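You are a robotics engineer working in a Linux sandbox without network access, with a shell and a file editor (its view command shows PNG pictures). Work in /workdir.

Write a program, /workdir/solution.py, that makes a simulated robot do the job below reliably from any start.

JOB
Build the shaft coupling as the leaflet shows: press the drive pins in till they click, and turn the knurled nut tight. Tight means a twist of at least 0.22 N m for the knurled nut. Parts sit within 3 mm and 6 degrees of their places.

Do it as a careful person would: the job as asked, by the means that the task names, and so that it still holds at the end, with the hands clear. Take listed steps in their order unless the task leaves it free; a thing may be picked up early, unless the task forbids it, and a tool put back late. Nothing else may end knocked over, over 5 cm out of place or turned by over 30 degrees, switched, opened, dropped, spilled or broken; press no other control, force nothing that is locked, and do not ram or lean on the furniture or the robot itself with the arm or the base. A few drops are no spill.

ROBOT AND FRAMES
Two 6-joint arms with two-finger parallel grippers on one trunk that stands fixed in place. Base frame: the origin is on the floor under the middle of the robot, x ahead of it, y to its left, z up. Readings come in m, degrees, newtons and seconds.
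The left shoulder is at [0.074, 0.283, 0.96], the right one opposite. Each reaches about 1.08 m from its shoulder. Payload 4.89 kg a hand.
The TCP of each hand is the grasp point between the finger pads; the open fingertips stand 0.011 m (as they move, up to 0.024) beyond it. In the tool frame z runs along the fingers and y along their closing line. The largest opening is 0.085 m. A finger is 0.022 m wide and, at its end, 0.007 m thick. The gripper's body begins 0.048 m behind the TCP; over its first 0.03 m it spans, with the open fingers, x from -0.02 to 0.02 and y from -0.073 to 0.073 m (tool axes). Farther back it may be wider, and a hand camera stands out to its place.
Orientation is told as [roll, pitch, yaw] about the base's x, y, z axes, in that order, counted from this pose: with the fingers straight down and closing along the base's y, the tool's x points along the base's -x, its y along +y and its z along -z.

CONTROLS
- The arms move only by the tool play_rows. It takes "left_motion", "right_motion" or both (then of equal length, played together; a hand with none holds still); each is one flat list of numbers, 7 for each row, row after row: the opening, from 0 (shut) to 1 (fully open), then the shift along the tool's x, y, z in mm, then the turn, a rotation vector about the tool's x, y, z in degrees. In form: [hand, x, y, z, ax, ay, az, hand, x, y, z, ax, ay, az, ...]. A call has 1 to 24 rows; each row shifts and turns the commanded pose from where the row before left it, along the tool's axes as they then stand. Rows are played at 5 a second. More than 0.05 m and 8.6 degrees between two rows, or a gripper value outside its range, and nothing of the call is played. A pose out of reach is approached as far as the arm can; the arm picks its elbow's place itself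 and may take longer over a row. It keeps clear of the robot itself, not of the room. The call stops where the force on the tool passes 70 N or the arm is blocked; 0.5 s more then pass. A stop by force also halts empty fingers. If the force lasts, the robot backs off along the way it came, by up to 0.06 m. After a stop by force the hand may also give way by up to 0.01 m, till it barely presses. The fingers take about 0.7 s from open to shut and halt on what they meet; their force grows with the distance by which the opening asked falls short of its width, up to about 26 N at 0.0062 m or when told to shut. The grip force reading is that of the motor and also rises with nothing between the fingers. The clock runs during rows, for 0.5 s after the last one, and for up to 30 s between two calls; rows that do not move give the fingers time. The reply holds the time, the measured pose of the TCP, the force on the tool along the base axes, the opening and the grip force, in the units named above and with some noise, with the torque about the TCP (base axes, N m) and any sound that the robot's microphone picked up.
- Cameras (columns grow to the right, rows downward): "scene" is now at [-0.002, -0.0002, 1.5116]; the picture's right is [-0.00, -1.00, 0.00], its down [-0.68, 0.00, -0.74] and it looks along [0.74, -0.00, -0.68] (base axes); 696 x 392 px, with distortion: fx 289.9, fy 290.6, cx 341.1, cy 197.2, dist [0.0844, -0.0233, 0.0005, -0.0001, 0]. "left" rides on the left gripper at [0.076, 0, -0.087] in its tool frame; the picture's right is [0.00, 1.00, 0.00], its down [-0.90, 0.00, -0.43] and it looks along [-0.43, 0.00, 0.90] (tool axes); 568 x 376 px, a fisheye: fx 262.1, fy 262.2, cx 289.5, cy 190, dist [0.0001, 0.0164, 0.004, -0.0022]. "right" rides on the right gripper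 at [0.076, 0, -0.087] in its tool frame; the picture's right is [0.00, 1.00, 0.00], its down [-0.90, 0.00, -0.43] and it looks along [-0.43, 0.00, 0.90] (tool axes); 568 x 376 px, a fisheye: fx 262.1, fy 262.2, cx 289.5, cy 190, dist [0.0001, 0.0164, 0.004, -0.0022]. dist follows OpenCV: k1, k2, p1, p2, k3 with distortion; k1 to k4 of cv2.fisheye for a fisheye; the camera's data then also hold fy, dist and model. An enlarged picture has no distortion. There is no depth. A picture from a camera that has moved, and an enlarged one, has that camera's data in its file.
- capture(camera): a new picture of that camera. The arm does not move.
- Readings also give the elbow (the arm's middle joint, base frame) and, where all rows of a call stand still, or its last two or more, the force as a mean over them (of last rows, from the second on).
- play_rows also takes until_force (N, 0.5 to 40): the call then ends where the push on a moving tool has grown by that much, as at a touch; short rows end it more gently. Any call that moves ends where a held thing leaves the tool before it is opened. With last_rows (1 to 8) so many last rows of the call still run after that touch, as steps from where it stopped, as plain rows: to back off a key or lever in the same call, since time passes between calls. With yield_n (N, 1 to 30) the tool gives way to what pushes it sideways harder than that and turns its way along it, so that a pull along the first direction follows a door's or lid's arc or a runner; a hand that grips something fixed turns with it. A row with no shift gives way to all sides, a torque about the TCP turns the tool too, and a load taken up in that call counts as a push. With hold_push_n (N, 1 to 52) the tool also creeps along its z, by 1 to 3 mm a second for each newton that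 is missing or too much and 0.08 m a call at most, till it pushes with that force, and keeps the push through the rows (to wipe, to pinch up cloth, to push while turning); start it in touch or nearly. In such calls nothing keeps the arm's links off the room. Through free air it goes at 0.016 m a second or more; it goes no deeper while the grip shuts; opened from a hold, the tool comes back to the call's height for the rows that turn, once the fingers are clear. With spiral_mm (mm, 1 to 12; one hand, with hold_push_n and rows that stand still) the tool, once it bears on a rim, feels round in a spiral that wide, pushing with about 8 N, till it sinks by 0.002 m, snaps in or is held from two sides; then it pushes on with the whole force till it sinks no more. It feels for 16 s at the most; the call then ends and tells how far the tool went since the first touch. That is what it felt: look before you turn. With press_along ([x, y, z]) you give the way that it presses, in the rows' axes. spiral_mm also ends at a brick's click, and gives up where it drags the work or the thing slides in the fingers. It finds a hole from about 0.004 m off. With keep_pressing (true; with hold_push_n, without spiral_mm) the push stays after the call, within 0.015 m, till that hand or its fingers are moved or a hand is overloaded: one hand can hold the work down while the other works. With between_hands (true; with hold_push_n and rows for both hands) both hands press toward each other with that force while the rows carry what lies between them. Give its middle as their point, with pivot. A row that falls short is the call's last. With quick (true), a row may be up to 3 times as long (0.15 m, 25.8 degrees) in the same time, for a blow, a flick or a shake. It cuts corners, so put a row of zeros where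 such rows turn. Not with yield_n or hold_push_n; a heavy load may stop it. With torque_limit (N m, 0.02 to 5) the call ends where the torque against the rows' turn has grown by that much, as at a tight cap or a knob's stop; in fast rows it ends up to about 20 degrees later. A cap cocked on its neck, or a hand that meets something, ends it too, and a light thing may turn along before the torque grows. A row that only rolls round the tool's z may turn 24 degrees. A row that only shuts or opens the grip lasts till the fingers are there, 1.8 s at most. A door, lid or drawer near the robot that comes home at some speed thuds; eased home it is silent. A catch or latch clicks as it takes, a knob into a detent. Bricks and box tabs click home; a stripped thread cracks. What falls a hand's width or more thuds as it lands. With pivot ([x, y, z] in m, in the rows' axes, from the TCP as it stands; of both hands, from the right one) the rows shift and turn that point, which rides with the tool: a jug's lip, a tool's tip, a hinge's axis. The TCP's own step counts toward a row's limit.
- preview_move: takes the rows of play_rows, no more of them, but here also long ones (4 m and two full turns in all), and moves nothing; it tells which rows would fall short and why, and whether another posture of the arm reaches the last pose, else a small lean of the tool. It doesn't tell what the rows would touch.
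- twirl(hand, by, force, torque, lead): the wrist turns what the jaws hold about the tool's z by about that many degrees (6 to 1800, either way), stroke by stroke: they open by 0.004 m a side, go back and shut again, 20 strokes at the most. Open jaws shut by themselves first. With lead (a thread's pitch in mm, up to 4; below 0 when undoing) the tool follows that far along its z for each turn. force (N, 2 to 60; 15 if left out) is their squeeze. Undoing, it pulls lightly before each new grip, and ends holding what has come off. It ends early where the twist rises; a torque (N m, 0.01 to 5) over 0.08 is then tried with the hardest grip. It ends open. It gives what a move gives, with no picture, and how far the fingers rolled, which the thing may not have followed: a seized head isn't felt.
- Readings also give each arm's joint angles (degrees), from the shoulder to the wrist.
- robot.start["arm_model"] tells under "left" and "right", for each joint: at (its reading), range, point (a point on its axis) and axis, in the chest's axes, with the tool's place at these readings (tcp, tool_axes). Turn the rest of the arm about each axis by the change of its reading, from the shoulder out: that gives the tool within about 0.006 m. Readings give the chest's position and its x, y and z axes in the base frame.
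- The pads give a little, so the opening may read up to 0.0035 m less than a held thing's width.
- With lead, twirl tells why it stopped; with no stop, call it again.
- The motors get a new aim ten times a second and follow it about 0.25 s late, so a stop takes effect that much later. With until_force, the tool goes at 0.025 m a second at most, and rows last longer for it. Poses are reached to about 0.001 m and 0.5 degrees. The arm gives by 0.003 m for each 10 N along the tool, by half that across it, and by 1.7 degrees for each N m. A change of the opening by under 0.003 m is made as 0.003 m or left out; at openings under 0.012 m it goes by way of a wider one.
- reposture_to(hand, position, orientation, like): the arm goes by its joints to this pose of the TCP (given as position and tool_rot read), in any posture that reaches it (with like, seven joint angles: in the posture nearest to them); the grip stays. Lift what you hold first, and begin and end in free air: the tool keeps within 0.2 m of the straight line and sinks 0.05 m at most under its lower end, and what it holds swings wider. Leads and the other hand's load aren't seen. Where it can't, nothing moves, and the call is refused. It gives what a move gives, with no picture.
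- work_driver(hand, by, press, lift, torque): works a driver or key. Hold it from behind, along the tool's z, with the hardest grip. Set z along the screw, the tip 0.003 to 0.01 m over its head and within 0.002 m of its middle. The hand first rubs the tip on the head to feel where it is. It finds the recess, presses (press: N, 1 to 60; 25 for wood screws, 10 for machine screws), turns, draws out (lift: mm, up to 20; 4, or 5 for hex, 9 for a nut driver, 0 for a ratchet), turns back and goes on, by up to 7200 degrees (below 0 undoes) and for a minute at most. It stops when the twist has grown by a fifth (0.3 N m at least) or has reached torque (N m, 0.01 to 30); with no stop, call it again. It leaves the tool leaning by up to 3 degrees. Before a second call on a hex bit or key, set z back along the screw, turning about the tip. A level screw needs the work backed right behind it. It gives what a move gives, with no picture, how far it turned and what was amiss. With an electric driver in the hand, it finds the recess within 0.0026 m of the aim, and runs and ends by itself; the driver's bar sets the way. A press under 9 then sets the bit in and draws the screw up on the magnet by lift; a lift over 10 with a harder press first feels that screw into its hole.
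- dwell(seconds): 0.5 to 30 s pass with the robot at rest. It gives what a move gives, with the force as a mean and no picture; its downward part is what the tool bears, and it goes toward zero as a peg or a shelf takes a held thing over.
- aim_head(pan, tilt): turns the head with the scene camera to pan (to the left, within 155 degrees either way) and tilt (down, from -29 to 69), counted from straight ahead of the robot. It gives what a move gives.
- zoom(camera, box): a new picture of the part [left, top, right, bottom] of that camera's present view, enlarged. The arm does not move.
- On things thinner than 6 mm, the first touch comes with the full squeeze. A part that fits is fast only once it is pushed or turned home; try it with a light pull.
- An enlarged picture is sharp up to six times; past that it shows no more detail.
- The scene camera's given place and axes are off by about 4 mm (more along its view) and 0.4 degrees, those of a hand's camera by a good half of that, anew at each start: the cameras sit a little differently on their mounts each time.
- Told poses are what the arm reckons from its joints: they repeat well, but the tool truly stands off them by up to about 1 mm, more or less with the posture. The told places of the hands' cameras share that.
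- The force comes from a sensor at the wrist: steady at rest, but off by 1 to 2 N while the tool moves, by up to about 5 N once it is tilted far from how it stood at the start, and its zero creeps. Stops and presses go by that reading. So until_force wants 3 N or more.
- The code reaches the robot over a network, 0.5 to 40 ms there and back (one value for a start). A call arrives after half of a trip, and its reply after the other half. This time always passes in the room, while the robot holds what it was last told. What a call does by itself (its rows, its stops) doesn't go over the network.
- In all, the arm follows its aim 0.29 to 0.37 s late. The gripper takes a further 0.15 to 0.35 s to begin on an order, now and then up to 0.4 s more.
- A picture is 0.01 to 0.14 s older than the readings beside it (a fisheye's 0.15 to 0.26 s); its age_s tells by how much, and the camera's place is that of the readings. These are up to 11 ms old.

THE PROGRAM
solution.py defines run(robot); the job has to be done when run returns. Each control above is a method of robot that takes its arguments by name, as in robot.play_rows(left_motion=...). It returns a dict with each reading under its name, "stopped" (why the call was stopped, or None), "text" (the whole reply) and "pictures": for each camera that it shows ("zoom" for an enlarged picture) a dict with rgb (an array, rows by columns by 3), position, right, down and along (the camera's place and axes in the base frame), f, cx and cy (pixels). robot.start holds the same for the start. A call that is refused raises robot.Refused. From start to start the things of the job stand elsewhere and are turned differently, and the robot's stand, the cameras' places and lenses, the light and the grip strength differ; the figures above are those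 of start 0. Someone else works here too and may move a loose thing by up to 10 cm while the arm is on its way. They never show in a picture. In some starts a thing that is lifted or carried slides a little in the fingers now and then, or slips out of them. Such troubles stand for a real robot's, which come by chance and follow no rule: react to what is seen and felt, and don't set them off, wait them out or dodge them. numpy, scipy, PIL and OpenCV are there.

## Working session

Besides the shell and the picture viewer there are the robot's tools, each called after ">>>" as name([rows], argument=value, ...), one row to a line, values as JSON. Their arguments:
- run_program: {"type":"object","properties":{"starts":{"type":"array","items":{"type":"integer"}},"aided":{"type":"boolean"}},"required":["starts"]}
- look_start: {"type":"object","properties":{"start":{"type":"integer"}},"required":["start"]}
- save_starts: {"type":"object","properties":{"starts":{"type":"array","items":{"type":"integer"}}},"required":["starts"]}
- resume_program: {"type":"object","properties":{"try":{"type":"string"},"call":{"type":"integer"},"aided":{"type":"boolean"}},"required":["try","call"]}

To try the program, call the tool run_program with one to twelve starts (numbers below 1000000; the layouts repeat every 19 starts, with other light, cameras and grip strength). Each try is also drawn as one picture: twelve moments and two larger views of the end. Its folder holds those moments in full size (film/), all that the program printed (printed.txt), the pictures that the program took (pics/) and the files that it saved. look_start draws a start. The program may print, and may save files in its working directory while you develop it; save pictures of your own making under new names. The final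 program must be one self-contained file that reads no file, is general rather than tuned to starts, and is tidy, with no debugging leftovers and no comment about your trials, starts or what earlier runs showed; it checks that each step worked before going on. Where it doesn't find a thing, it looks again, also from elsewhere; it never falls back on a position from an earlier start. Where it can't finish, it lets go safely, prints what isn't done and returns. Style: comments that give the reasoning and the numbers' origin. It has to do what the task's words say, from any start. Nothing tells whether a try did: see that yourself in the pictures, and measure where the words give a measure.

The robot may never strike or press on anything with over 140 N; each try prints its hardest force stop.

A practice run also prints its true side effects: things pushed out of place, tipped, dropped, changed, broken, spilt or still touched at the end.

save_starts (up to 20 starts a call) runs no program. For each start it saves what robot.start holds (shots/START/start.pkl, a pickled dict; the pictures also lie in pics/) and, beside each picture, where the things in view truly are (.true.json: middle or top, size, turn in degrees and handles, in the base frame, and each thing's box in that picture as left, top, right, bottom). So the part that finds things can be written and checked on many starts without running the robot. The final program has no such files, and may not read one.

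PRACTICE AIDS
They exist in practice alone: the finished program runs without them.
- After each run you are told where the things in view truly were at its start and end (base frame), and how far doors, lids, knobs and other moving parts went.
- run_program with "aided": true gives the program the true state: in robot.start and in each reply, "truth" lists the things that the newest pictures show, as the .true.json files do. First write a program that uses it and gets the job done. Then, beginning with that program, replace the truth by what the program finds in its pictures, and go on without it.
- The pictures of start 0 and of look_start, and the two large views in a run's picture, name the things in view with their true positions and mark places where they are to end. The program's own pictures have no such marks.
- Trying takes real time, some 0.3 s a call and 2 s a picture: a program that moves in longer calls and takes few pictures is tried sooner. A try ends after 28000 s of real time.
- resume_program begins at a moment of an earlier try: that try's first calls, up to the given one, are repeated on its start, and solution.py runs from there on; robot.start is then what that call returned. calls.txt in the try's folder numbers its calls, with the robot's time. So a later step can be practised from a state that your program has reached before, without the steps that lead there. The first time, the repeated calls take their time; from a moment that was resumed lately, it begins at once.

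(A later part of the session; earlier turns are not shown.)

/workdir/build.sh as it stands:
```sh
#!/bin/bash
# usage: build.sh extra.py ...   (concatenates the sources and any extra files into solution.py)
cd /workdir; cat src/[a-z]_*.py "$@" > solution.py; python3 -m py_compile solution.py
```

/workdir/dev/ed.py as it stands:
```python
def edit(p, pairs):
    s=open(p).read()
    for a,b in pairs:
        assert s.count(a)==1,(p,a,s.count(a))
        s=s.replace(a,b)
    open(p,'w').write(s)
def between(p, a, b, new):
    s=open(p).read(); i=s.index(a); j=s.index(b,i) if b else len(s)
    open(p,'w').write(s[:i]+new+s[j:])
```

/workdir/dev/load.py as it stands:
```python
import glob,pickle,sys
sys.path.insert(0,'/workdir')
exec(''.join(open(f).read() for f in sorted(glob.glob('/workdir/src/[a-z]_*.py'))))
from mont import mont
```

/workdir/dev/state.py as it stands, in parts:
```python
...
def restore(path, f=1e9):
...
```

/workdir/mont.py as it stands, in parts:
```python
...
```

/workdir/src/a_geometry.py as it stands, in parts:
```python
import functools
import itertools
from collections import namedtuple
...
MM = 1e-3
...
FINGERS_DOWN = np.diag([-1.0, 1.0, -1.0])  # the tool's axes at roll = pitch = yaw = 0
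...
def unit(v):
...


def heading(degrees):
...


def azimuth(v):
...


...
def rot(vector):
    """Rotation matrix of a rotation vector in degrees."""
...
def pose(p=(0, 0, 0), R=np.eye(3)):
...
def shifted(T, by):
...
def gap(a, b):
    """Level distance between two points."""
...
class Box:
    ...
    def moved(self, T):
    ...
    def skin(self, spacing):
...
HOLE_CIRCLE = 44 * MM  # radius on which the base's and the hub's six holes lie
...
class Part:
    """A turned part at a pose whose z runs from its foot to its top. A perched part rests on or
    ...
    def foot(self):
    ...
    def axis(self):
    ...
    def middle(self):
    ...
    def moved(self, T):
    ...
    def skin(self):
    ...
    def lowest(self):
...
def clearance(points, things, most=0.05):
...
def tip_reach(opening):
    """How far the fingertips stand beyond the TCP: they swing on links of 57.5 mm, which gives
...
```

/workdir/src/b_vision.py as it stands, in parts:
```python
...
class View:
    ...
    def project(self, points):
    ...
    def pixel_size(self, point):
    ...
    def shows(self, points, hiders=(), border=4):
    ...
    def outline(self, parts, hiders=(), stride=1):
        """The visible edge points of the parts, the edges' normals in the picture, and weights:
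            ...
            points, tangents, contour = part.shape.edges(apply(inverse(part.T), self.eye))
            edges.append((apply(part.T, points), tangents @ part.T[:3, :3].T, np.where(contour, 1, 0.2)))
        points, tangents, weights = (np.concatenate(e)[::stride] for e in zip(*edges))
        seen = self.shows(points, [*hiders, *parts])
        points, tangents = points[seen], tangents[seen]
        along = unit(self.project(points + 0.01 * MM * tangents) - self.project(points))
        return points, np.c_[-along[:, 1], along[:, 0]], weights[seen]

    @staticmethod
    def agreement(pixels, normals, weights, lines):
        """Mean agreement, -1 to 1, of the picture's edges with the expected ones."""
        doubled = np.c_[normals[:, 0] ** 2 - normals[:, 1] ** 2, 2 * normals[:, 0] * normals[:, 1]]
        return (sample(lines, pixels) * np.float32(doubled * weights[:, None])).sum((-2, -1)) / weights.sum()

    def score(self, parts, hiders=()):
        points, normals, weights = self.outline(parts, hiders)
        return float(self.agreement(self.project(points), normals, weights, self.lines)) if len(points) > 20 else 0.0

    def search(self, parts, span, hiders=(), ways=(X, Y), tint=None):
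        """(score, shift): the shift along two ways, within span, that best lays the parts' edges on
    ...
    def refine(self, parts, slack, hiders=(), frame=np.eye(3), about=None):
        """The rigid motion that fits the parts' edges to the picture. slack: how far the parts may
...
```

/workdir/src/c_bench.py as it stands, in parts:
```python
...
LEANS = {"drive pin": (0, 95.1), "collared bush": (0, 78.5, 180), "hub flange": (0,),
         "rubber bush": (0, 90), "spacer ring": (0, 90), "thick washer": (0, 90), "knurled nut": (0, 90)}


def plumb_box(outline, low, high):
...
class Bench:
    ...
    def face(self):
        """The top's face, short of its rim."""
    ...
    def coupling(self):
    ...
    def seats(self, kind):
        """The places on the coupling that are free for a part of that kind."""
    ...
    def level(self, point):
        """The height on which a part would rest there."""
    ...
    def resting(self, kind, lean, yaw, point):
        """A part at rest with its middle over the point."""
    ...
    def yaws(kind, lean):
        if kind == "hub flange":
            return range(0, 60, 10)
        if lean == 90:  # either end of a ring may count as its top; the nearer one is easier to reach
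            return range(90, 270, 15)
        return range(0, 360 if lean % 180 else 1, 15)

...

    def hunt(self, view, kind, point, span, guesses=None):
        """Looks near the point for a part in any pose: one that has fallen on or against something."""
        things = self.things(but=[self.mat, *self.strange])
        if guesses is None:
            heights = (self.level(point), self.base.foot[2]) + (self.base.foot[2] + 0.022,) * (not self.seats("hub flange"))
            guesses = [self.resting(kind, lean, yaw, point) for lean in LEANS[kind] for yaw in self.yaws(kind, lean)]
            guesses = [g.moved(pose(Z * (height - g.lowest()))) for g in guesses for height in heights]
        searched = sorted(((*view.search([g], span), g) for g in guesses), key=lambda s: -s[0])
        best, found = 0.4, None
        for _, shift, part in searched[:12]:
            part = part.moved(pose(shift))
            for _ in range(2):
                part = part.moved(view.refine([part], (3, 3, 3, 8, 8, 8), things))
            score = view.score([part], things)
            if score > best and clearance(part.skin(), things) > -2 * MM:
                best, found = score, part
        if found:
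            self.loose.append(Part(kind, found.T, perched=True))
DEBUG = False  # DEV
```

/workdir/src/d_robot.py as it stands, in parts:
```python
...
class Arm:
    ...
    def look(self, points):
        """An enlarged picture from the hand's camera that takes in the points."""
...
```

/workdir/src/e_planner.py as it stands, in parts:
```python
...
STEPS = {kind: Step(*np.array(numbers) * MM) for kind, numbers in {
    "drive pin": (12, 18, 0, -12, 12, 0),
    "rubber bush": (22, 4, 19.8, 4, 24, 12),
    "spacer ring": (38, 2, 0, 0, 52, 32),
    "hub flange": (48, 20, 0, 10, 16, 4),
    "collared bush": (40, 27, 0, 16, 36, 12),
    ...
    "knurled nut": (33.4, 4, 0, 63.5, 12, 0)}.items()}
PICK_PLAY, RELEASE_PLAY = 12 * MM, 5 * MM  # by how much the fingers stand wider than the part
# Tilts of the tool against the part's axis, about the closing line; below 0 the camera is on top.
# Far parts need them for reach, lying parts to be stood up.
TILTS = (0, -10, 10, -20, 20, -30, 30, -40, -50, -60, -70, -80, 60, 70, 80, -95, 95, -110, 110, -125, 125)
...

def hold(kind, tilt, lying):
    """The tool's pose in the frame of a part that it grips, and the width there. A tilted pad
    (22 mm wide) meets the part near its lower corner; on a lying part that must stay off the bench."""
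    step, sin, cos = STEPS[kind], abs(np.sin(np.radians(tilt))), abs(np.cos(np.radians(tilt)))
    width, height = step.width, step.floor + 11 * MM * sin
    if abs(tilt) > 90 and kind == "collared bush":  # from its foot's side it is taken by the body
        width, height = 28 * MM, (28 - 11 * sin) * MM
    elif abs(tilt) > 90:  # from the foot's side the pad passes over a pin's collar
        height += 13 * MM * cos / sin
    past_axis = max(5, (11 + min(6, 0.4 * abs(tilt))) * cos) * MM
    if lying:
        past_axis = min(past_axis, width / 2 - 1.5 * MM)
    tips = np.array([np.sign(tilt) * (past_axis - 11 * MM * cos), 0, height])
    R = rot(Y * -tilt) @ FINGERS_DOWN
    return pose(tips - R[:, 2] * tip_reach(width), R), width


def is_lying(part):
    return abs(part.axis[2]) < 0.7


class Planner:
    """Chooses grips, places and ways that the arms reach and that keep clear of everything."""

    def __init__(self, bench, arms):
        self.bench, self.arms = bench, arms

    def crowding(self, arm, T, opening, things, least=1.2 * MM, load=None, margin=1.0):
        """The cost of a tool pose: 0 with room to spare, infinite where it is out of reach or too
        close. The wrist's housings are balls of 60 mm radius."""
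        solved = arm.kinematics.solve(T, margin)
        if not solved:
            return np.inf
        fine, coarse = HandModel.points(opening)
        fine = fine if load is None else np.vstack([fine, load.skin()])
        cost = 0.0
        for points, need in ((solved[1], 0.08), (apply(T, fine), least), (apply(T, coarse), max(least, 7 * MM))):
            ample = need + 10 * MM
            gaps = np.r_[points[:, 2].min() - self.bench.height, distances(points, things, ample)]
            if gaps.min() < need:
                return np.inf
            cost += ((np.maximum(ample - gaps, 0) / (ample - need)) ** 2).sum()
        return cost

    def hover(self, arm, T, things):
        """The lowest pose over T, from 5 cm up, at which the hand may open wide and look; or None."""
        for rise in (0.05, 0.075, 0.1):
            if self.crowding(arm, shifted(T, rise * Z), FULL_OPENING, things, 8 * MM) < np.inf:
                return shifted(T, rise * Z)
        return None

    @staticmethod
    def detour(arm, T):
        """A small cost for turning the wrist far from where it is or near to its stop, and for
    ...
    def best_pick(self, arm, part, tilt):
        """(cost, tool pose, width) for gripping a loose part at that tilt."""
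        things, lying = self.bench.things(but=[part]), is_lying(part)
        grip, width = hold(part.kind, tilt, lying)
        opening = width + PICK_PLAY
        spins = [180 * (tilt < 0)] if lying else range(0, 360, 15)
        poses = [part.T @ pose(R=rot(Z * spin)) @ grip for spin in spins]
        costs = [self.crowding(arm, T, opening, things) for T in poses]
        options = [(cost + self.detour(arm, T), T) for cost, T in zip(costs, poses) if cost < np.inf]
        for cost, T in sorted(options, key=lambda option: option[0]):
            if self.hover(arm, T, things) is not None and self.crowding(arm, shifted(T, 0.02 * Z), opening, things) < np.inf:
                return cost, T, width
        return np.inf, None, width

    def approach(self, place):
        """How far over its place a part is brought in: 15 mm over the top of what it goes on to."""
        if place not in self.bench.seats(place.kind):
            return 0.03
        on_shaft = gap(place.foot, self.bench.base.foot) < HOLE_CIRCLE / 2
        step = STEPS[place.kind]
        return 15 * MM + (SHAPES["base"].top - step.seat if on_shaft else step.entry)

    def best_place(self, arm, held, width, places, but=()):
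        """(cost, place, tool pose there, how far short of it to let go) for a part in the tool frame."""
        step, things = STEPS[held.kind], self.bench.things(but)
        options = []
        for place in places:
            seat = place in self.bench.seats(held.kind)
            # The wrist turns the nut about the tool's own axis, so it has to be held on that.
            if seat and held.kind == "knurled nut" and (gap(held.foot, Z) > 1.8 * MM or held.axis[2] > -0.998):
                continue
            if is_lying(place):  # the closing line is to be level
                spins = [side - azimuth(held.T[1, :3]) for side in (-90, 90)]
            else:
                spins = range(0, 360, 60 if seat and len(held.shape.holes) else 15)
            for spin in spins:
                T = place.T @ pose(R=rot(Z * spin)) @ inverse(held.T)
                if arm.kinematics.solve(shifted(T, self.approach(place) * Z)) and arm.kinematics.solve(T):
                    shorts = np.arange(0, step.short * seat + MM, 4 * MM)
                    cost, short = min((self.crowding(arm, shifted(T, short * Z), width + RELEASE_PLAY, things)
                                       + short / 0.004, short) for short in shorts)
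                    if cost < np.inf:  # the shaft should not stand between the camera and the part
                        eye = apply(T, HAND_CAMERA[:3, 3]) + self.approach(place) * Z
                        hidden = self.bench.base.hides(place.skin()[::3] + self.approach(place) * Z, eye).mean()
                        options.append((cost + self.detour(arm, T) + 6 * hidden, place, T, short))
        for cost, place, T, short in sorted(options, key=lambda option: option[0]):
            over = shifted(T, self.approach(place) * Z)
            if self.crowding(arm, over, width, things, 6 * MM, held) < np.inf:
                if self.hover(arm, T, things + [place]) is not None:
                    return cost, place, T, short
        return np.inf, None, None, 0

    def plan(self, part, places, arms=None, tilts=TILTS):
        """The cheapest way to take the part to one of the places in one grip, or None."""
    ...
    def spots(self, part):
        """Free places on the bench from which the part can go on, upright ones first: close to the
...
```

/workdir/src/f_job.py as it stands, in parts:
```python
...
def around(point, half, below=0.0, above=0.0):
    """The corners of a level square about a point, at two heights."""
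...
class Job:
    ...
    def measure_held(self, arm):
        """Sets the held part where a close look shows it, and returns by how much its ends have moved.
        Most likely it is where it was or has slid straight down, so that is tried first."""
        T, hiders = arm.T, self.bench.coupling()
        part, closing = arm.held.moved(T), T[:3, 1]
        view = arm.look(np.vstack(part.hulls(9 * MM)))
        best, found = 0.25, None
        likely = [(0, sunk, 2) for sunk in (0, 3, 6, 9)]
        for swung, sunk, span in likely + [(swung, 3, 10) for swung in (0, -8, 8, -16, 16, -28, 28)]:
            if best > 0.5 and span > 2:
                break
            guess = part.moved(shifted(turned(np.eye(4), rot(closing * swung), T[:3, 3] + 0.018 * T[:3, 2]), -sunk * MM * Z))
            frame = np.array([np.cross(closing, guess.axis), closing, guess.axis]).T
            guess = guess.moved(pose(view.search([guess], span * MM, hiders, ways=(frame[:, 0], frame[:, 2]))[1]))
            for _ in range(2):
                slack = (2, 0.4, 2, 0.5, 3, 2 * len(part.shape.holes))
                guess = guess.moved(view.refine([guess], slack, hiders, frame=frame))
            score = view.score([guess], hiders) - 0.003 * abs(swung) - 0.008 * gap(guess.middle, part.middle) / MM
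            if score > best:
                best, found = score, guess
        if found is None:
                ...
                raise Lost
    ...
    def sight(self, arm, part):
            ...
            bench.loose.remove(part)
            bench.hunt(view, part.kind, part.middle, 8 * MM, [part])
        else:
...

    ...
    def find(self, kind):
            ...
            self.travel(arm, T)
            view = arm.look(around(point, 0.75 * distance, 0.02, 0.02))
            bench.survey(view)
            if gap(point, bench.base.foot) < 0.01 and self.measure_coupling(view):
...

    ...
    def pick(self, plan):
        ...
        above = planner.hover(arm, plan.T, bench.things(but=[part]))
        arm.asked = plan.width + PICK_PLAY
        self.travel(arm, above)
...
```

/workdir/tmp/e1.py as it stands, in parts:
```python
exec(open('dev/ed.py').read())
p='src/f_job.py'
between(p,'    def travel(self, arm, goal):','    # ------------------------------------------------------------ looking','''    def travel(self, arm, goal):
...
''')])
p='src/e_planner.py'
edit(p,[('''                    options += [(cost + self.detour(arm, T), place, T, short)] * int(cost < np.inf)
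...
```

```bash
cd /workdir && python3 - <<'EOF'
exec(open('dev/ed.py').read())
edit('src/f_job.py',[('slack = (2, 0.4, 2, 0.5, 3, 2 * len(part.shape.holes))','slack = (0.25 * span, 0.4, 2, 0.5, 3, 2 * len(part.shape.holes))'),('0.008 * gap(guess.middle','0.012 * gap(guess.middle')])
EOF
python3 dev/t_held.py 015 0.2 | head -5; ls runs/015_start3 | grep -E "find|sight" | grep jpg | tr '\n' ' '; python3 mont.py tmp/m.png 4 0.62 runs/015_start3/v0{108,126,144,284,360}_find.jpg $(ls runs/015_start3/v01[3-5]*_sight.jpg | head -3)
```

```text
015_start1/s0050_held.pkl 0.2 drive pin [0.64, 0.67, 0.67, 0.69] [1.8 0.8 0.5 0. ]
015_start1/s0090_held.pkl 0.2 drive pin [0.62, 0.64, 0.64, 0.65] [1.6 0.5 0.1 0. ]
015_start12/s0274_held.pkl 0.2 rubber bush [0.72, 0.77, 0.78, 0.76] [1.7 0.1 0.  1.2]
015_start18/s0052_held.pkl 0.2 drive pin [0.52, 0.51, 0.52, 0.5] [0.  1.  0.2 2.5]
015_start3/s0067_held.pkl 0.2 drive pin [0.54, 0.5, 0.48, 0.46] [0.  1.4 3.1 4.3]
v0044_sight.jpg v0060_sight.jpg v0079_sight.jpg v0103_find.jpg v0105_find.jpg v0108_find.jpg v0110_sight.jpg v0124_find.jpg v0126_find.jpg v0128_sight.jpg v0142_find.jpg v0144_find.jpg v0146_sight.jpg v0160_find.jpg v0162_find.jpg v0165_find.jpg v0167_sight.jpg v0181_find.jpg v0183_find.jpg v0186_find.jpg v0188_sight.jpg v0202_find.jpg v0204_find.jpg v0207_sight.jpg v0221_find.jpg v0223_sight.jpg v0237_find.jpg v0239_sight.jpg v0259_sight.jpg v0284_find.jpg v0288_sight.jpg v0307_sight.jpg v0330_sight.jpg v0360_find.jpg 
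```

View /workdir/tmp/m.png

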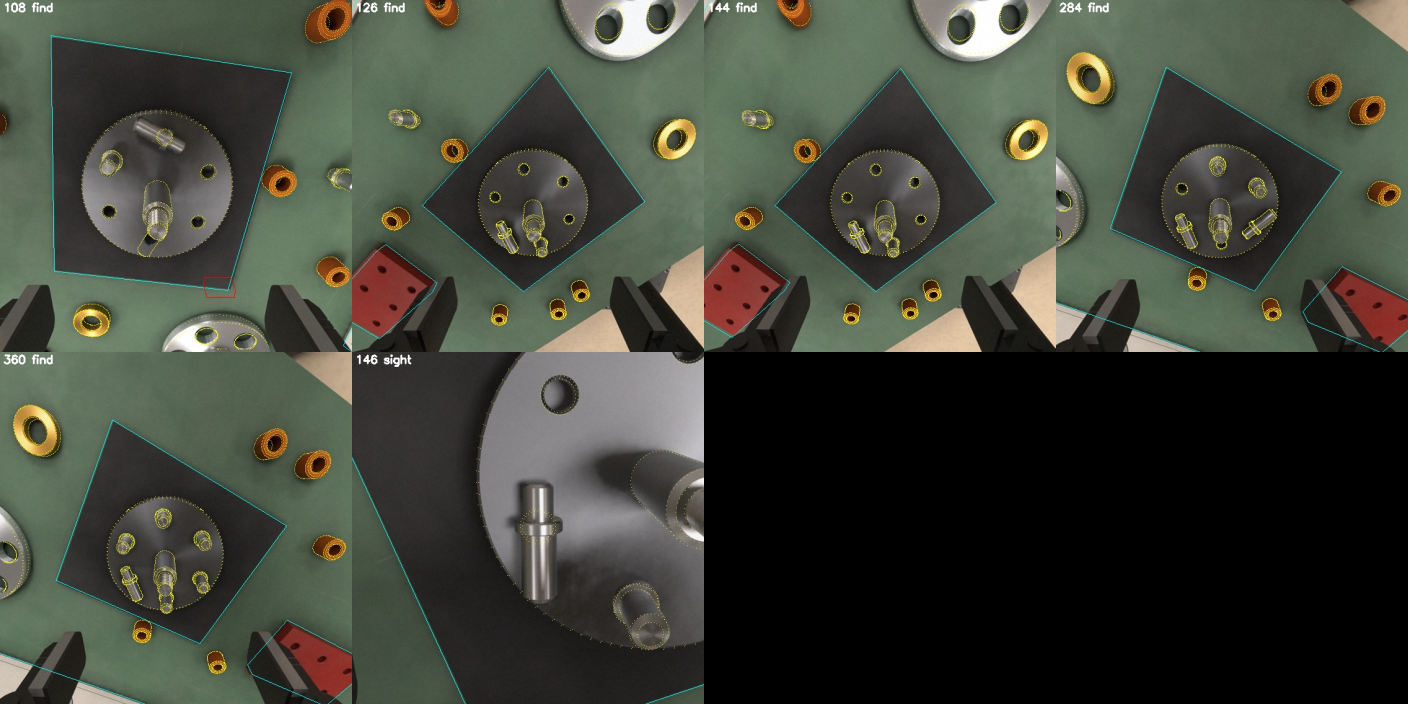

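```bash
cd /workdir && cat > dev/t_hunt.py <<'EOF'
exec(open('dev/state.py').read())
import time
def dbg(*a): pass
job0,_=restore('runs/015_start3/s0144_find.pkl'); ref=[p for p in job0.bench.loose if p.perched][0]
print('ref',ref.middle,ref.axis,ref.lowest(),job0.bench.base.foot)
for n in '0103_find 0105_find 0108_find 0126_find 0146_sight 0167_sight 0284_find 0360_find'.split():
    job,v=restore('runs/015_start3/s%s.pkl'%n, 0.125/(0.2*MM)); b=job.bench; b.loose=[p for p in b.loose if not p.perched]
    things=b.things(but=[b.mat]); part=ref.moved(pose(v.search([ref],8*MM)[1]))
    for _ in range(2): part=part.moved(v.refine([part],(3,3,3,8,8,8),things))
    print(n,'px %.2f'%(v.pixel_size(ref.middle)/MM),'score %.2f'%v.score([part],things),((part.middle-ref.middle)/MM).round(1),part.axis.round(2),'clear %.1f'%(clearance(part.skin(),things)/MM))
EOF
python3 dev/t_hunt.py
```

```text
ref [ 0.77677555 -0.00555149  0.7709829 ] [-0.93414645  0.35499722 -0.03670675] 0.7631498027363193 [ 0.78017418 -0.04892539  0.76217656]
0103_find px 0.66 score 0.48 [-1.2  1.1 -2.9] [-0.94  0.35  0.  ] clear -2.2
0105_find px 0.72 score 0.48 [-0.1  0.1 -0.1] [-0.94  0.35 -0.05] clear 1.0
0108_find px 0.45 score 0.47 [-1.1  1.7 -3.7] [-0.93  0.36 -0.  ] clear -2.9
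0126_find px 0.72 score 0.49 [-0.   0.3  0.3] [-0.94  0.35 -0.03] clear 1.2
0146_sight px 0.28 score 0.58 [-0.7  1.9 -2.9] [-0.94  0.34  0.01] clear -2.1
0167_sight px 0.23 score 0.00 [0. 0. 0.] [-0.93  0.35 -0.04] clear 1.0
0284_find px 0.66 score 0.48 [-1.5  1.  -2.2] [-0.93  0.36 -0.02] clear -0.9
0360_find px 0.66 score 0.04 [-8.3 -1.  -0.3] [-0.93  0.36 -0.11] clear -3.3
```

```bash
cd /workdir && cat > tmp/e2.py <<'EOF'
exec(open('dev/ed.py').read())
p='src/c_bench.py'
between(p,'    def hunt(self, view, kind, point, span, guesses=None):','DEBUG = False','''    def hunt(self, view, kind, point, span, guesses=None):
        """Looks near the point for a part in any pose: one that has fallen on or against something."""
        things = self.things(but=[self.mat, *self.strange])
        if guesses is None:
            heights = {self.level(point)}
            if gap(point, self.base.foot) < span + self.base.shape.radius:  # the base's face, the bushes' or hub's
                heights |= {self.base.foot[2]} | {self.base.foot[2] + 0.024 for _ in self.fitted[6:7]}
            leans = {*LEANS[kind], *SLANTS.get(kind, (20, 45))}
            guesses = [self.resting(kind, lean, yaw, point) for lean in leans for yaw in self.yaws(kind, lean)]
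            guesses = [g.moved(pose(Z * (height - g.lowest()))) for g in guesses for height in heights]
        searched = sorted(((*view.search([g], span), g) for g in guesses), key=lambda s: -s[0])
        best, found = 0.38, None
        for _, shift, part in searched[:25]:
            part = part.moved(pose(shift))
            for _ in range(2):
                part = part.moved(view.refine([part], (3, 3, 3, 8, 8, 8), things))
            # A part that is mostly hidden proves little. A pin's collar may sink 4 mm into a hole.
            score = view.score([part], things) * min(1, view.shows(part.skin(), things).mean() / 0.7)
            if score > best and clearance(part.skin(), things) > -4.5 * MM and part.lowest() > self.height - 3 * MM:
                best, found = score, part
        if DEBUG and found: print("   hunt", kind, "%.2f" % best, found.middle.round(3), found.axis.round(2))  # DEV
        if found:
            R = rot(Z * azimuth(found.axis)) @ rot(Y * np.degrees(np.arccos(np.clip(found.axis[2], -1, 1))))
            self.loose.append(Part(kind, found.T if len(found.shape.holes) else pose(found.foot, R), perched=True))
''')
edit(p,[('''"knurled nut": (0, 90)}
''','''"knurled nut": (0, 90)}
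SLANTS = {"drive pin": (30, 60, 125), "collared bush": (30, 55, 110, 150)}  # propped up; for the rest 20 and 45
'''),
('''        if kind == "hub flange":
            return range(0, 60, 10)
''','''        if kind == "hub flange" and not lean:
            return range(0, 60, 10)
''')])
p='src/e_planner.py'
between(p,'def hold(kind, tilt, lying):','class Planner:','''def is_lying(part):
    return abs(part.axis[2]) < 0.7


def holds(part, tilt):
    """[(tool pose, width)] for gripping a part at that tilt. A tilted pad (22 mm wide) meets the
    part near its lower corner; on a lying part that must stay off the bench."""
    step, sin, cos = STEPS[part.kind], abs(np.sin(np.radians(tilt))), abs(np.cos(np.radians(tilt)))
    width, height = step.width, step.floor + 11 * MM * sin
    if abs(tilt) > 90 and part.kind == "collared bush":  # from its foot's side it is taken by the body
        width, height = 28 * MM, (28 - 11 * sin) * MM
    elif abs(tilt) > 90:  # from the foot's side the pad passes over a pin's collar
        height += 13 * MM * cos / sin
    past_axis, spins = max(5, (11 + min(6, 0.4 * abs(tilt))) * cos) * MM, range(0, 360, 15)
    if is_lying(part):  # the closing line is level
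        past_axis, spins = min(past_axis, width / 2 - 1.5 * MM), [180 * (tilt < 0)]
    tips = np.array([np.sign(tilt) * (past_axis - 11 * MM * cos), 0, height])
    R = rot(Y * -tilt) @ FINGERS_DOWN
    grip = pose(tips - R[:, 2] * tip_reach(width), R)
    found = [(part.T @ pose(R=rot(Z * spin)) @ grip, width) for spin in spins]
    if is_lying(part) and part.perched and abs(tilt) < 45:  # hemmed in, it may be taken by its two ends
        for side in (-part.axis, part.axis):
            across = rot(side * tilt) @ unit(np.cross(side, -Z))
            R = np.array([across, side, np.cross(across, side)]).T
            tips = part.middle + 0.45 * part.shape.radius * R[:, 2]
            found.append((pose(tips - R[:, 2] * tip_reach(part.shape.top), R), part.shape.top))
    return found


def play(part):
    """By how much the fingers stand wider than a part that they come down on."""
    return RELEASE_PLAY if part.perched else 12 * MM


''')
between(p,'        things, lying = self.bench.things(but=[part]), is_lying(part)','    def approach(self, place):','''        things, options = self.bench.things(but=[part]), []
        for T, width in holds(part, tilt):
            if (cost := self.crowding(arm, T, width + play(part), things)) < np.inf:
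                options.append((cost + self.detour(arm, T), T, width))
        for cost, T, width in sorted(options, key=lambda option: option[0]):
            if self.crowding(arm, shifted(T, 0.02 * Z), width + play(part), things) < np.inf:
                if self.hover(arm, T, things) is not None:
                    return cost, T, width
        return np.inf, None, 0.0

''')
edit(p,[('''PICK_PLAY, RELEASE_PLAY = 12 * MM, 5 * MM  # by how much the fingers stand wider than the part
''','''RELEASE_PLAY = 5 * MM  # by how much the fingers open to let go
'''),
('''            if is_lying(place):  # the closing line is to be level
                spins = [side - azimuth(held.T[1, :3]) for side in (-90, 90)]
''','''            if is_lying(place) and abs(held.axis[1]) < 0.7:  # the closing line is to be level
                spins = [side - azimuth(held.T[1, :3]) for side in (-90, 90)]
'''),
('''        for rise in (0.05, 0.075, 0.1):''','''        for rise in (0.05, 0.075, 0.1):''')])
p='src/f_job.py'
edit(p,[('plan.width + PICK_PLAY','plan.width + play(part)'),
('''            frame = np.array([np.cross(closing, guess.axis), closing, guess.axis]).T
''',''),
('''        best, found = 0.25, None
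        likely''','''        level = unit(np.cross(closing, Z))
        frame = np.array([level, closing, np.cross(level, closing)]).T
        best, found = 0.25, None
        likely'''),
('''            view = arm.look(around(point, 0.75 * distance, 0.02, 0.02))
''','''            view = arm.look(around(point, 0.08 if distance < 0.2 else 0.15, 0.02, 0.02))
''')])
EOF
python3 tmp/e2.py && ./build.sh dev/debug.py && cat > dev/t_hunt.py <<'EOF'
exec(open('dev/state.py').read())
import time
def dbg(*a): pass
DEBUG=True
for n in '0103_find 0105_find 0108_find 0126_find 0284_find 0360_find'.split():
    job,v=restore('runs/015_start3/s%s.pkl'%n, 0.125/(0.2*MM)); b=job.bench; b.loose=[p for p in b.loose if not p.perched]
    t=time.time(); print(n); b.hunt(v,'drive pin',b.base.foot,0.075);  b.hunt(v,'drive pin',b.base.foot,0.075); t1=time.time()
    for p in b.loose:
        if p.perched:
            pl=None
            for places in itertools.chain([b.seats(p.kind)], job.planner.spots(p)):
                if pl:=job.planner.plan(p,places): break
            print('   plan',pl and (pl.cost,pl.tilt,pl.width,pl.places[0] in b.free_seats),'%.1fs %.1fs'%((t1-t)/2,time.time()-t1))
EOF
python3 dev/t_hunt.py
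```

```text
0103_find
0105_find
0108_find
0126_find
   hunt drive pin 0.49 [ 0.777 -0.005  0.771] [-0.94  0.34 -0.03]
   plan (np.float64(6.435185725565827), -50, np.float64(0.012), True) 4.2s 0.8s
0284_find
   hunt drive pin 0.57 [ 0.819 -0.07   0.768] [ 0.7   0.71 -0.09]
   hunt drive pin 0.46 [ 0.819 -0.07   0.768] [ 0.7   0.71 -0.09]
   plan (np.float64(2.9333249882943013), 0, np.float64(0.04), False) 4.4s 0.4s
   plan None 4.4s 0.7s
0360_find
   hunt drive pin 0.54 [ 0.777 -0.093  0.78 ] [-0.01 -0.02  1.  ]
   plan (np.float64(2.237565410630941), 0, np.float64(0.012), True) 4.8s 0.3s
```

```bash
cd /workdir && cat > tmp/e3.py <<'EOF'
exec(open('dev/ed.py').read())
edit('src/a_geometry.py',[('import functools\n','import copy\nimport functools\n')])
edit('src/b_vision.py',[('''    @staticmethod
    def agreement(''','''    def without(self, parts):
        """The view with the edges of these parts wiped off its maps."""
        points, normals, _ = self.outline(parts)
        view, keep = copy.copy(self), np.ones(self.rgb.shape[:2], np.uint8)
        for point, (x, y) in zip(points, normals):
            ends = self.project(point) + np.array([[-y, x], [y, -x]]) * 2 * MM / self.pixel_size(point)
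            cv2.line(keep, *(tuple(int(round(v)) for v in end) for end in ends), 0, 3)
        view.lines, view.soft_lines = self.lines * keep[..., None], self.soft_lines * keep[..., None]
        return view

    @staticmethod
    def agreement(''')])
edit('src/c_bench.py',[('''        searched = sorted(((*view.search([g], span), g) for g in guesses), key=lambda s: -s[0])
        best, found = 0.38, None
''','''        rest = view.without([thing for thing in things if isinstance(thing, Part)])
        searched = sorted(((*rest.search([g], span), g) for g in guesses), key=lambda s: -s[0])
        best, found = 0.33, None
'''),
('''            score = view.score([part], things) * min(1, view.shows(part.skin(), things).mean() / 0.7)
''','''            score = (view.score([part], things) + rest.score([part], things)) / 2
            score *= min(1, view.shows(part.skin(), things).mean() / 0.7)
''')])
EOF
python3 tmp/e3.py && python3 dev/t_hunt.py
```

```text
0103_find
   hunt drive pin 0.35 [ 0.763 -0.009  0.782] [ 0.15 -0.5   0.85]
   plan (np.float64(4.888579309426152), -40, np.float64(0.012), True) 5.5s 0.6s
0105_find
0108_find
0126_find
   hunt drive pin 0.34 [ 0.773 -0.011  0.782] [ 0.45 -0.34  0.83]
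   plan (np.float64(4.3830210042962845), -40, np.float64(0.012), True) 4.7s 0.8s
0284_find
   hunt drive pin 0.51 [ 0.819 -0.07   0.768] [ 0.7   0.71 -0.09]
   plan (np.float64(2.1742535394555134), 0, np.float64(0.04), False) 4.3s 0.3s
0360_find
   hunt drive pin 0.42 [ 0.819 -0.07   0.768] [ 0.69  0.72 -0.07]
   plan (np.float64(2.6764906527078622), 0, np.float64(0.04), False) 4.1s 0.3s
```

```bash
cd /workdir && cat > tmp/t.py <<'EOF'
exec(open('dev/state.py').read())
job0,_=restore('runs/015_start3/s0144_find.pkl'); ref=[p for p in job0.bench.loose if p.perched][0]
ref=ref.moved(pose(np.array([-.7,1.9,-2.9])*MM))
for n in '0103_find 0105_find 0108_find 0126_find 0146_sight 0284_find'.split():
    job,v=restore('runs/015_start3/s%s.pkl'%n, 0.125/(0.2*MM)); b=job.bench; b.loose=[p for p in b.loose if not p.perched]
    things=b.things(but=[b.mat]); part=ref.moved(pose(v.search([ref],4*MM)[1])); rest=v.without([t for t in things if isinstance(t,Part)])
    for _ in range(2): part=part.moved(v.refine([part],(3,3,3,8,8,8),things))
    gs=[b.resting('drive pin',lean,yaw,b.base.foot) for lean in (95.1,) for yaw in (150,165)]
    gs=[g.moved(pose(Z*(b.base.foot[2]-g.lowest()))) for g in gs]
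    print(n,'score %.2f rest %.2f vis %.2f'%(v.score([part],things),rest.score([part],things),v.shows(part.skin(),things).mean()),'clear %.1f'%(clearance(part.skin(),things)/MM),[(round(s,2),((g.middle+d-part.middle)/MM).round()) for g in gs for s,d in [rest.search([g],.075)]])
EOF
python3 tmp/t.py
```

```text
0103_find score 0.47 rest 0.35 vis 0.87 clear -3.1 [(0.19, array([-1., -3.,  3.])), (0.25, array([-1., -3.,  3.]))]
0105_find score 0.48 rest 0.34 vis 1.00 clear -0.8 [(0.22, array([ 1., -3.,  1.])), (0.24, array([ 1., -6.,  1.]))]
0108_find score 0.46 rest 0.36 vis 0.87 clear -3.6 [(0.17, array([1., 8., 3.])), (0.23, array([-0.,  5.,  3.]))]
0126_find score 0.48 rest 0.33 vis 1.00 clear -1.1 [(0.2, array([ 1., -1.,  1.])), (0.24, array([ 1., -5.,  1.]))]
0146_sight score 0.58 rest 0.50 vis 0.96 clear -2.6 [(0.23, array([3., 1., 2.])), (0.28, array([ 1., -2.,  2.]))]
0284_find score 0.47 rest 0.38 vis 0.97 clear -2.2 [(0.2, array([-0., -3.,  2.])), (0.24, array([-0., -3.,  2.]))]
```

```bash
cd /workdir && cat > tmp/e4.py <<'EOF'
exec(open('dev/ed.py').read())
between('src/c_bench.py','    def hunt(self, view, kind, point, span, guesses=None):','DEBUG = False','''    def hunt(self, view, kind, point, span):
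        """Looks near the point for a part in any pose: one that has fallen on or against something."""
        heights = {self.level(point)}
        if gap(point, self.base.foot) < span + self.base.shape.radius:
            # The base's face, and from the first bush on the level of the bushes' tops and the hub's face.
            heights |= {self.base.foot[2], self.base.foot[2] + 0.024 * (len(self.fitted) > 6)}
        rest, guesses = view.without(self.coupling() + self.loose), []
        for lean, height in itertools.product(LEANS[kind] + SLANTS.get(kind, (20, 45)), heights):
            parts = [self.resting(kind, lean, yaw, point) for yaw in self.yaws(kind, lean)]
            parts = [part.moved(pose(Z * (height - part.lowest()))) for part in parts]
            searched = sorted(((*rest.search([part], span), part) for part in parts), key=lambda s: -s[0])
            guesses += [(part.moved(pose(shift)), 0.06 * (lean not in LEANS[kind])) for _, shift, part in searched[:4]]
        self.perch(view, guesses)

    def perch(self, view, guesses):
        """Fits each (part, handicap) in all six freedoms, and takes the best for a perched part."""
        things, rest = self.things(but=[self.mat, *self.strange]), view.without(self.coupling() + self.loose)
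        best, found = 0.33, None
        for part, handicap in guesses:
            for span in (5 * MM, 2 * MM):
                part = part.moved(pose(rest.search([part], span, things)[1]))
                part = part.moved(view.refine([part], (3, 3, 3, 8, 8, 8), things))
            # Edges that known parts explain count half, and a part that is mostly hidden proves little.
            score = (view.score([part], things) + rest.score([part], things)) / 2
            score = score * min(1, view.shows(part.skin(), things).mean() / 0.7) - handicap
            # Nothing sinks deeper into another thing than a pin's collar does into a hole.
            if score > best and clearance(part.skin(), things) > -4.5 * MM and part.lowest() > self.height - 3 * MM:
                best, found = score, part
        if DEBUG and found: print("   hunt", found.kind, "%.2f" % best, found.middle.round(3), found.axis.round(2))  # DEV
        if found:
            R = rot(Z * azimuth(found.axis)) @ rot(Y * np.degrees(np.arccos(np.clip(found.axis[2], -1, 1))))
            self.loose.append(Part(found.kind, found.T if len(found.shape.holes) else pose(found.foot, R), perched=True))
''')
edit('src/f_job.py',[('bench.hunt(view, part.kind, part.middle, 8 * MM, [part])','bench.perch(view, [(part.moved(pose(dz * MM * Z)), 0) for dz in (0, -4, 4)])')])
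edit('src/b_vision.py',[('''        points, normals, _ = self.outline(parts)
        view, keep''','''        points, normals, _ = self.outline(parts)
        view, keep''')])
EOF
python3 tmp/e4.py && python3 dev/t_hunt.py
```

```text
0103_find
   hunt drive pin 0.42 [ 0.776 -0.004  0.768] [-0.94  0.35  0.  ]
   plan (np.float64(2.123475542564225), 0, np.float64(0.04), False) 5.3s 0.3s
0105_find
   hunt drive pin 0.41 [ 0.776 -0.005  0.77 ] [-0.94  0.35 -0.05]
   plan (np.float64(6.672107299766241), -50, np.float64(0.012), True) 5.1s 0.7s
0108_find
   hunt drive pin 0.41 [ 0.776 -0.004  0.767] [-0.93  0.36 -0.  ]
   plan (np.float64(2.233044613080672), 0, np.float64(0.04), False) 5.4s 0.4s
0126_find
   hunt drive pin 0.42 [ 0.777 -0.005  0.771] [-0.94  0.34 -0.02]
   plan (np.float64(6.460448526127368), -50, np.float64(0.012), True) 5.5s 0.7s
0284_find
   hunt drive pin 0.50 [ 0.819 -0.07   0.768] [ 0.7   0.71 -0.09]
   hunt drive pin 0.43 [ 0.775 -0.004  0.768] [-0.93  0.36 -0.01]
   plan None 5.2s 0.3s
   plan (np.float64(6.4015360613617664), -50, np.float64(0.012), True) 5.2s 0.7s
0360_find
   hunt drive pin 0.42 [ 0.819 -0.07   0.768] [ 0.69  0.72 -0.07]
   plan (np.float64(2.6764906527078622), 0, np.float64(0.04), False) 5.7s 0.4s
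```

```bash
cd /workdir && cat > tmp/e5.py <<'EOF'
exec(open('dev/ed.py').read())
p='src/e_planner.py'
edit(p,[('''        for side in (-part.axis, part.axis):
''','''        for side in (unit(part.axis * [-1, -1, 0]), unit(part.axis * [1, 1, 0])):
'''),
('''        things, options = self.bench.things(but=[part]), []
        for T, width in holds(part, tilt):
            if (cost := self.crowding(arm, T, width + play(part), things)) < np.inf:
''','''        things, options = self.bench.things(but=[part]), []
        least = (-0.5 if part.perched else 1.2) * MM  # to free a perched part, the fingers may graze what it rests on
        for T, width in holds(part, tilt):
            if (cost := self.crowding(arm, T, width + play(part), things, least)) < np.inf:
'''),
('''shifted(T, 0.02 * Z), width + play(part), things) < np.inf''','''shifted(T, 0.02 * Z), width + play(part), things, least) < np.inf''')])
EOF
python3 tmp/e5.py && cat > dev/t_perch.py <<'EOF'
exec(open('dev/state.py').read())
rng=np.random.default_rng(0)
job,v=restore('runs/015_start3/s0126_find.pkl'); b=job.bench; b.loose=[p for p in b.loose if not p.perched]
seats=[Part(k, b.base.T @ pose(HOLE_CIRCLE*heading(60*i)+STEPS[k].seat*Z)) for k in ('drive pin','rubber bush') for i in range(6)]
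for kind,lean,ks in (('drive pin',95.1,(2,5)),('rubber bush',0,(6,9)),('rubber bush',90,(6,9))):
  for k in ks:
    ok=n=0; ends=0; tries=0
    while n<25 and tries<3000:
        tries+=1
        order=list(rng.permutation(6))+list(6+rng.permutation(6)); b.fitted=[seats[i] for i in order[:k]]
        r=58*MM*np.sqrt(rng.uniform()); p=b.resting(kind,lean,rng.uniform(0,360),b.base.foot+r*heading(rng.uniform(0,360)))
        p=p.moved(pose(Z*(b.base.foot[2]-p.lowest()))); p.perched=True
        if clearance(p.skin(),b.coupling())<-0.3*MM: continue
        n+=1; res=next(((t,w) for t in TILTS for a in job.arms for c,T,w in [job.planner.best_pick(a,p,t)] if T is not None),None)
        ok+=res is not None
    print(kind,lean,k,ok,n,tries)
EOF
python3 dev/t_perch.py
```

```text
drive pin 95.1 2 21 25 32
drive pin 95.1 5 14 25 71
rubber bush 0 6 16 25 46
rubber bush 0 9 16 25 97
rubber bush 90 6 1 25 69
rubber bush 90 9 3 25 148
```

```bash
cd /workdir && python3 - <<'EOF'
exec(open('dev/ed.py').read())
edit('src/e_planner.py',[('''            seat = place in self.bench.seats(held.kind)
            # The wrist''','''            seat = place in self.bench.seats(held.kind)
            if clearance(place.skin(), [part for part in self.bench.loose if part.perched and part not in but]) < 0:
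                continue
            # The wrist''')])
EOF
./build.sh dev/debug.py && python3 dev/t_plan.py 3
```

```text
3 4s pinR125>SPOT(13.7) pinL-60(7.7) pinR-50(6.2) pinR20(2.1) pinL10(2.0) pinL0(0.8) pinL10(2.0) busR20(3.0) busR0(0.7) busL0(2.1) busL0(1.2) busL0(1.4) busR-10(3.4) rinR0+12(6.7) flaR0+4(1.5) colR0+4(1.9) wasR0(1.3) nutR0(0.7)
```

>>> run_program(starts=[1,3,12,18], aided=true)

```text
start 1: the program ran to its end; ended at 804 s after 349 calls; force stops 0; side effects: none; picture: runs/018_start1/film.png
truly, at the start (base frame, m): rubber bush middle [0.943, 0.178, 0.751], turned -158.0 degrees; rubber bush middle [0.648, -0.066, 0.751], turned -146.0 degrees; rubber bush middle [0.953, 0.044, 0.751], turned -54.0 degrees; rubber bush middle [0.642, 0.053, 0.751], turned 122.0 degrees; rubber bush middle [0.622, 0.223, 0.751], turned 119.0 degrees; rubber bush middle [0.727, 0.395, 0.751], turned -37.0 degrees; spacer ring middle [0.843, -0.323, 0.745], turned -91.0 degrees; hub flange middle [0.849, -0.205, 0.758], turned -21.0 degrees; collared bush middle [0.742, -0.418, 0.759], turned -158.0 degrees; thick washer middle [0.721, -0.257, 0.744], turned 48.0 degrees; drive pin middle [0.882, 0.132, 0.76], turned -134.0 degrees; drive pin middle [0.715, 0.09, 0.764], turned 13.0 degrees; drive pin middle [0.916, -0.041, 0.76], turned -143.0 degrees; drive pin middle [0.89, 0.068, 0.76], turned -128.0 degrees; drive pin middle [0.79, 0.429, 0.76], turned -141.0 degrees; drive pin middle [0.697, 0.254, 0.76], turned 94.0 degrees
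truly, at the end (base frame, m): rubber bush middle [0.781, 0.044, 0.777], turned 142.0 degrees; rubber bush middle [0.818, -0.022, 0.777], turned -141.0 degrees; rubber bush middle [0.742, -0.022, 0.777], turned -39.0 degrees; rubber bush middle [0.742, 0.022, 0.777], turned 82.0 degrees; rubber bush middle [0.818, 0.022, 0.777], turned -165.0 degrees; rubber bush middle [0.78, -0.044, 0.777], turned -94.0 degrees; spacer ring middle [0.78, 0.0, 0.767], turned -43.0 degrees; hub flange middle [0.781, 0.0, 0.79], turned 29.0 degrees; collared bush middle [0.78, 0.0, 0.797], turned -126.0 degrees; thick washer middle [0.781, 0.0, 0.82], turned 62.0 degrees; drive pin middle [0.742, 0.022, 0.77], turned -88.0 degrees; drive pin middle [0.818, -0.022, 0.77], turned 12.0 degrees; drive pin middle [0.742, -0.022, 0.77], turned -143.0 degrees; drive pin middle [0.818, 0.022, 0.77], turned -68.0 degrees; drive pin middle [0.78, -0.044, 0.77], turned 159.0 degrees; drive pin middle [0.78, 0.044, 0.77], turned 79.0 degrees
The coupling is built, and its nut has been turned to 0.33 N m.

start 3: the program ran to its end; ended at 884 s after 392 calls; force stops 0; side effects: none; picture: runs/018_start3/film.png
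truly, at the start (base frame, m): rubber bush middle [0.689, 0.102, 0.751], turned 64.0 degrees; rubber bush middle [0.637, 0.031, 0.751], turned 65.0 degrees; rubber bush middle [0.881, 0.083, 0.751], turned -39.0 degrees; rubber bush middle [0.881, -0.03, 0.751], turned -155.0 degrees; rubber bush middle [0.642, -0.014, 0.751], turned 63.0 degrees; rubber bush middle [0.961, -0.111, 0.751], turned -150.0 degrees; spacer ring middle [0.73, -0.208, 0.745], turned 27.0 degrees; hub flange middle [0.874, -0.246, 0.758], turned -4.0 degrees; collared bush middle [0.746, -0.309, 0.759], turned -57.0 degrees; thick washer middle [0.666, -0.277, 0.744], turned 163.0 degrees; drive pin middle [0.93, -0.02, 0.76], turned -137.0 degrees; drive pin middle [0.913, 0.02, 0.748], turned 89.0 degrees; drive pin middle [0.956, 0.194, 0.76], turned 170.0 degrees; drive pin middle [0.914, 0.265, 0.76], turned -3.0 degrees; drive pin middle [0.779, 0.094, 0.747], turned 160.0 degrees; drive pin middle [0.743, 0.297, 0.76], turned 174.0 degrees
truly, at the end (base frame, m): rubber bush middle [0.818, -0.028, 0.777], turned 52.0 degrees; rubber bush middle [0.78, -0.094, 0.777], turned 67.0 degrees; rubber bush middle [0.78, -0.006, 0.777], turned -53.0 degrees; rubber bush middle [0.818, -0.072, 0.777], turned 173.0 degrees; rubber bush middle [0.742, -0.028, 0.777], turned 111.0 degrees; rubber bush middle [0.742, -0.072, 0.777], turned -147.0 degrees; spacer ring middle [0.78, -0.05, 0.767], turned 45.0 degrees; hub flange middle [0.78, -0.05, 0.79], turned 30.0 degrees; collared bush middle [0.78, -0.05, 0.797], turned -41.0 degrees; thick washer middle [0.78, -0.051, 0.82], turned 179.0 degrees; drive pin middle [0.742, -0.072, 0.77], turned -138.0 degrees; drive pin middle [0.78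, -0.094, 0.77], turned 178.0 degrees; drive pin middle [0.78, -0.006, 0.77], turned 125.0 degrees; drive pin middle [0.818, -0.072, 0.77], turned 89.0 degrees; drive pin middle [0.742, -0.028, 0.77], turned 26.0 degrees; drive pin middle [0.818, -0.028, 0.77], turned 68.0 degrees
The coupling is built, and its nut has been turned to 0.33 N m.

start 12: the program ran to its end; ended at 859 s after 379 calls; force stops 0; side effects: none; picture: runs/018_start12/film.png
truly, at the start (base frame, m): rubber bush middle [0.664, 0.245, 0.751], turned 91.0 degrees; rubber bush middle [0.814, 0.249, 0.751], turned -179.0 degrees; rubber bush middle [0.946, 0.088, 0.751], turned -76.0 degrees; rubber bush middle [0.958, 0.205, 0.751], turned 29.0 degrees; rubber bush middle [0.781, 0.457, 0.751], turned 155.0 degrees; rubber bush middle [0.963, 0.442, 0.751], turned -82.0 degrees; spacer ring middle [0.691, 0.165, 0.745], turned -15.0 degrees; hub flange middle [0.883, -0.096, 0.758], turned -130.0 degrees; collared bush middle [0.793, -0.304, 0.759], turned 138.0 degrees; thick washer middle [0.884, -0.308, 0.744], turned -161.0 degrees; drive pin middle [0.723, 0.41, 0.76], turned 105.0 degrees; drive pin middle [0.951, 0.248, 0.76], turned -128.0 degrees; drive pin middle [0.79, 0.335, 0.76], turned -170.0 degrees; drive pin middle [0.99, 0.163, 0.76], turned -62.0 degrees; drive pin middle [0.824, 0.502, 0.76], turned -76.0 degrees; drive pin middle [0.694, 0.093, 0.747], turned -112.0 degrees
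truly, at the end (base frame, m): rubber bush middle [0.868, 0.078, 0.777], turned 34.0 degrees; rubber bush middle [0.868, 0.122, 0.777], turned -97.0 degrees; rubber bush middle [0.83, 0.144, 0.777], turned -158.0 degrees; rubber bush middle [0.792, 0.122, 0.777], turned 14.0 degrees; rubber bush middle [0.792, 0.078, 0.777], turned 124.0 degrees; rubber bush middle [0.83, 0.056, 0.777], turned -53.0 degrees; spacer ring middle [0.83, 0.1, 0.767], turned -14.0 degrees; hub flange middle [0.83, 0.1, 0.79], turned -150.0 degrees; collared bush middle [0.83, 0.1, 0.797], turned 165.0 degrees; thick washer middle [0.83, 0.1, 0.82], turned -124.0 degrees; drive pin middle [0.792, 0.078, 0.77], turned 90.0 degrees; drive pin middle [0.868, 0.078, 0.77], turned 97.0 degrees; drive pin middle [0.83, 0.144, 0.77], turned -125.0 degrees; drive pin middle [0.792, 0.122, 0.77], turned -62.0 degrees; drive pin middle [0.868, 0.122, 0.77], turned -61.0 degrees; drive pin middle [0.83, 0.056, 0.77], turned -87.0 degrees
The coupling is built, and its nut has been turned to 0.33 N m.

start 18: the program ran to its end; ended at 1007 s after 479 calls; force stops 0; side effects: none; picture: runs/018_start18/film.png
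truly, at the start (base frame, m): rubber bush middle [0.687, 0.273, 0.751], turned -63.0 degrees; rubber bush middle [0.883, 0.381, 0.751], turned -60.0 degrees; rubber bush middle [0.683, 0.063, 0.751], turned 125.0 degrees; rubber bush middle [0.68, 0.154, 0.751], turned -92.0 degrees; rubber bush middle [0.777, 0.341, 0.751], turned -1.0 degrees; rubber bush middle [1.004, 0.277, 0.751], turned 15.0 degrees; spacer ring middle [0.823, -0.465, 0.745], turned 134.0 degrees; hub flange middle [0.855, -0.34, 0.758], turned 89.0 degrees; collared bush middle [0.684, -0.25, 0.759], turned 130.0 degrees; thick washer middle [0.876, -0.212, 0.744], turned 107.0 degrees; drive pin middle [0.903, 0.037, 0.764], turned 67.0 degrees; drive pin middle [0.768, 0.124, 0.76], turned 17.0 degrees; drive pin middle [0.948, -0.02, 0.76], turned -153.0 degrees; drive pin middle [0.711, 0.229, 0.76], turned -43.0 degrees; drive pin middle [0.85, 0.087, 0.747], turned -179.0 degrees; drive pin middle [0.755, 0.265, 0.76], turned -42.0 degrees
truly, at the end (base frame, m): rubber bush middle [0.869, -0.028, 0.777], turned 142.0 degrees; rubber bush middle [0.792, -0.072, 0.777], turned -173.0 degrees; rubber bush middle [0.868, -0.073, 0.777], turned 155.0 degrees; rubber bush middle [0.83, -0.094, 0.777], turned -59.0 degrees; rubber bush middle [0.792, -0.028, 0.777], turned 82.0 degrees; rubber bush middle [0.83, -0.006, 0.777], turned -19.0 degrees; spacer ring middle [0.83, -0.05, 0.767], turned -134.0 degrees; hub flange middle [0.83, -0.05, 0.79], turned 90.0 degrees; collared bush middle [0.83, -0.05, 0.797], turned 145.0 degrees; thick washer middle [0.83, -0.051, 0.82], turned 118.0 degrees; drive pin middle [0.792, -0.072, 0.77], turned 107.0 degrees; drive pin middle [0.868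, -0.072, 0.77], turned -72.0 degrees; drive pin middle [0.83, -0.006, 0.77], turned 176.0 degrees; drive pin middle [0.868, -0.028, 0.77], turned -39.0 degrees; drive pin middle [0.792, -0.028, 0.77], turned -5.0 degrees; drive pin middle [0.83, -0.094, 0.77], turned -27.0 degrees
The coupling is built, and its nut has been turned to 0.33 N m.
```

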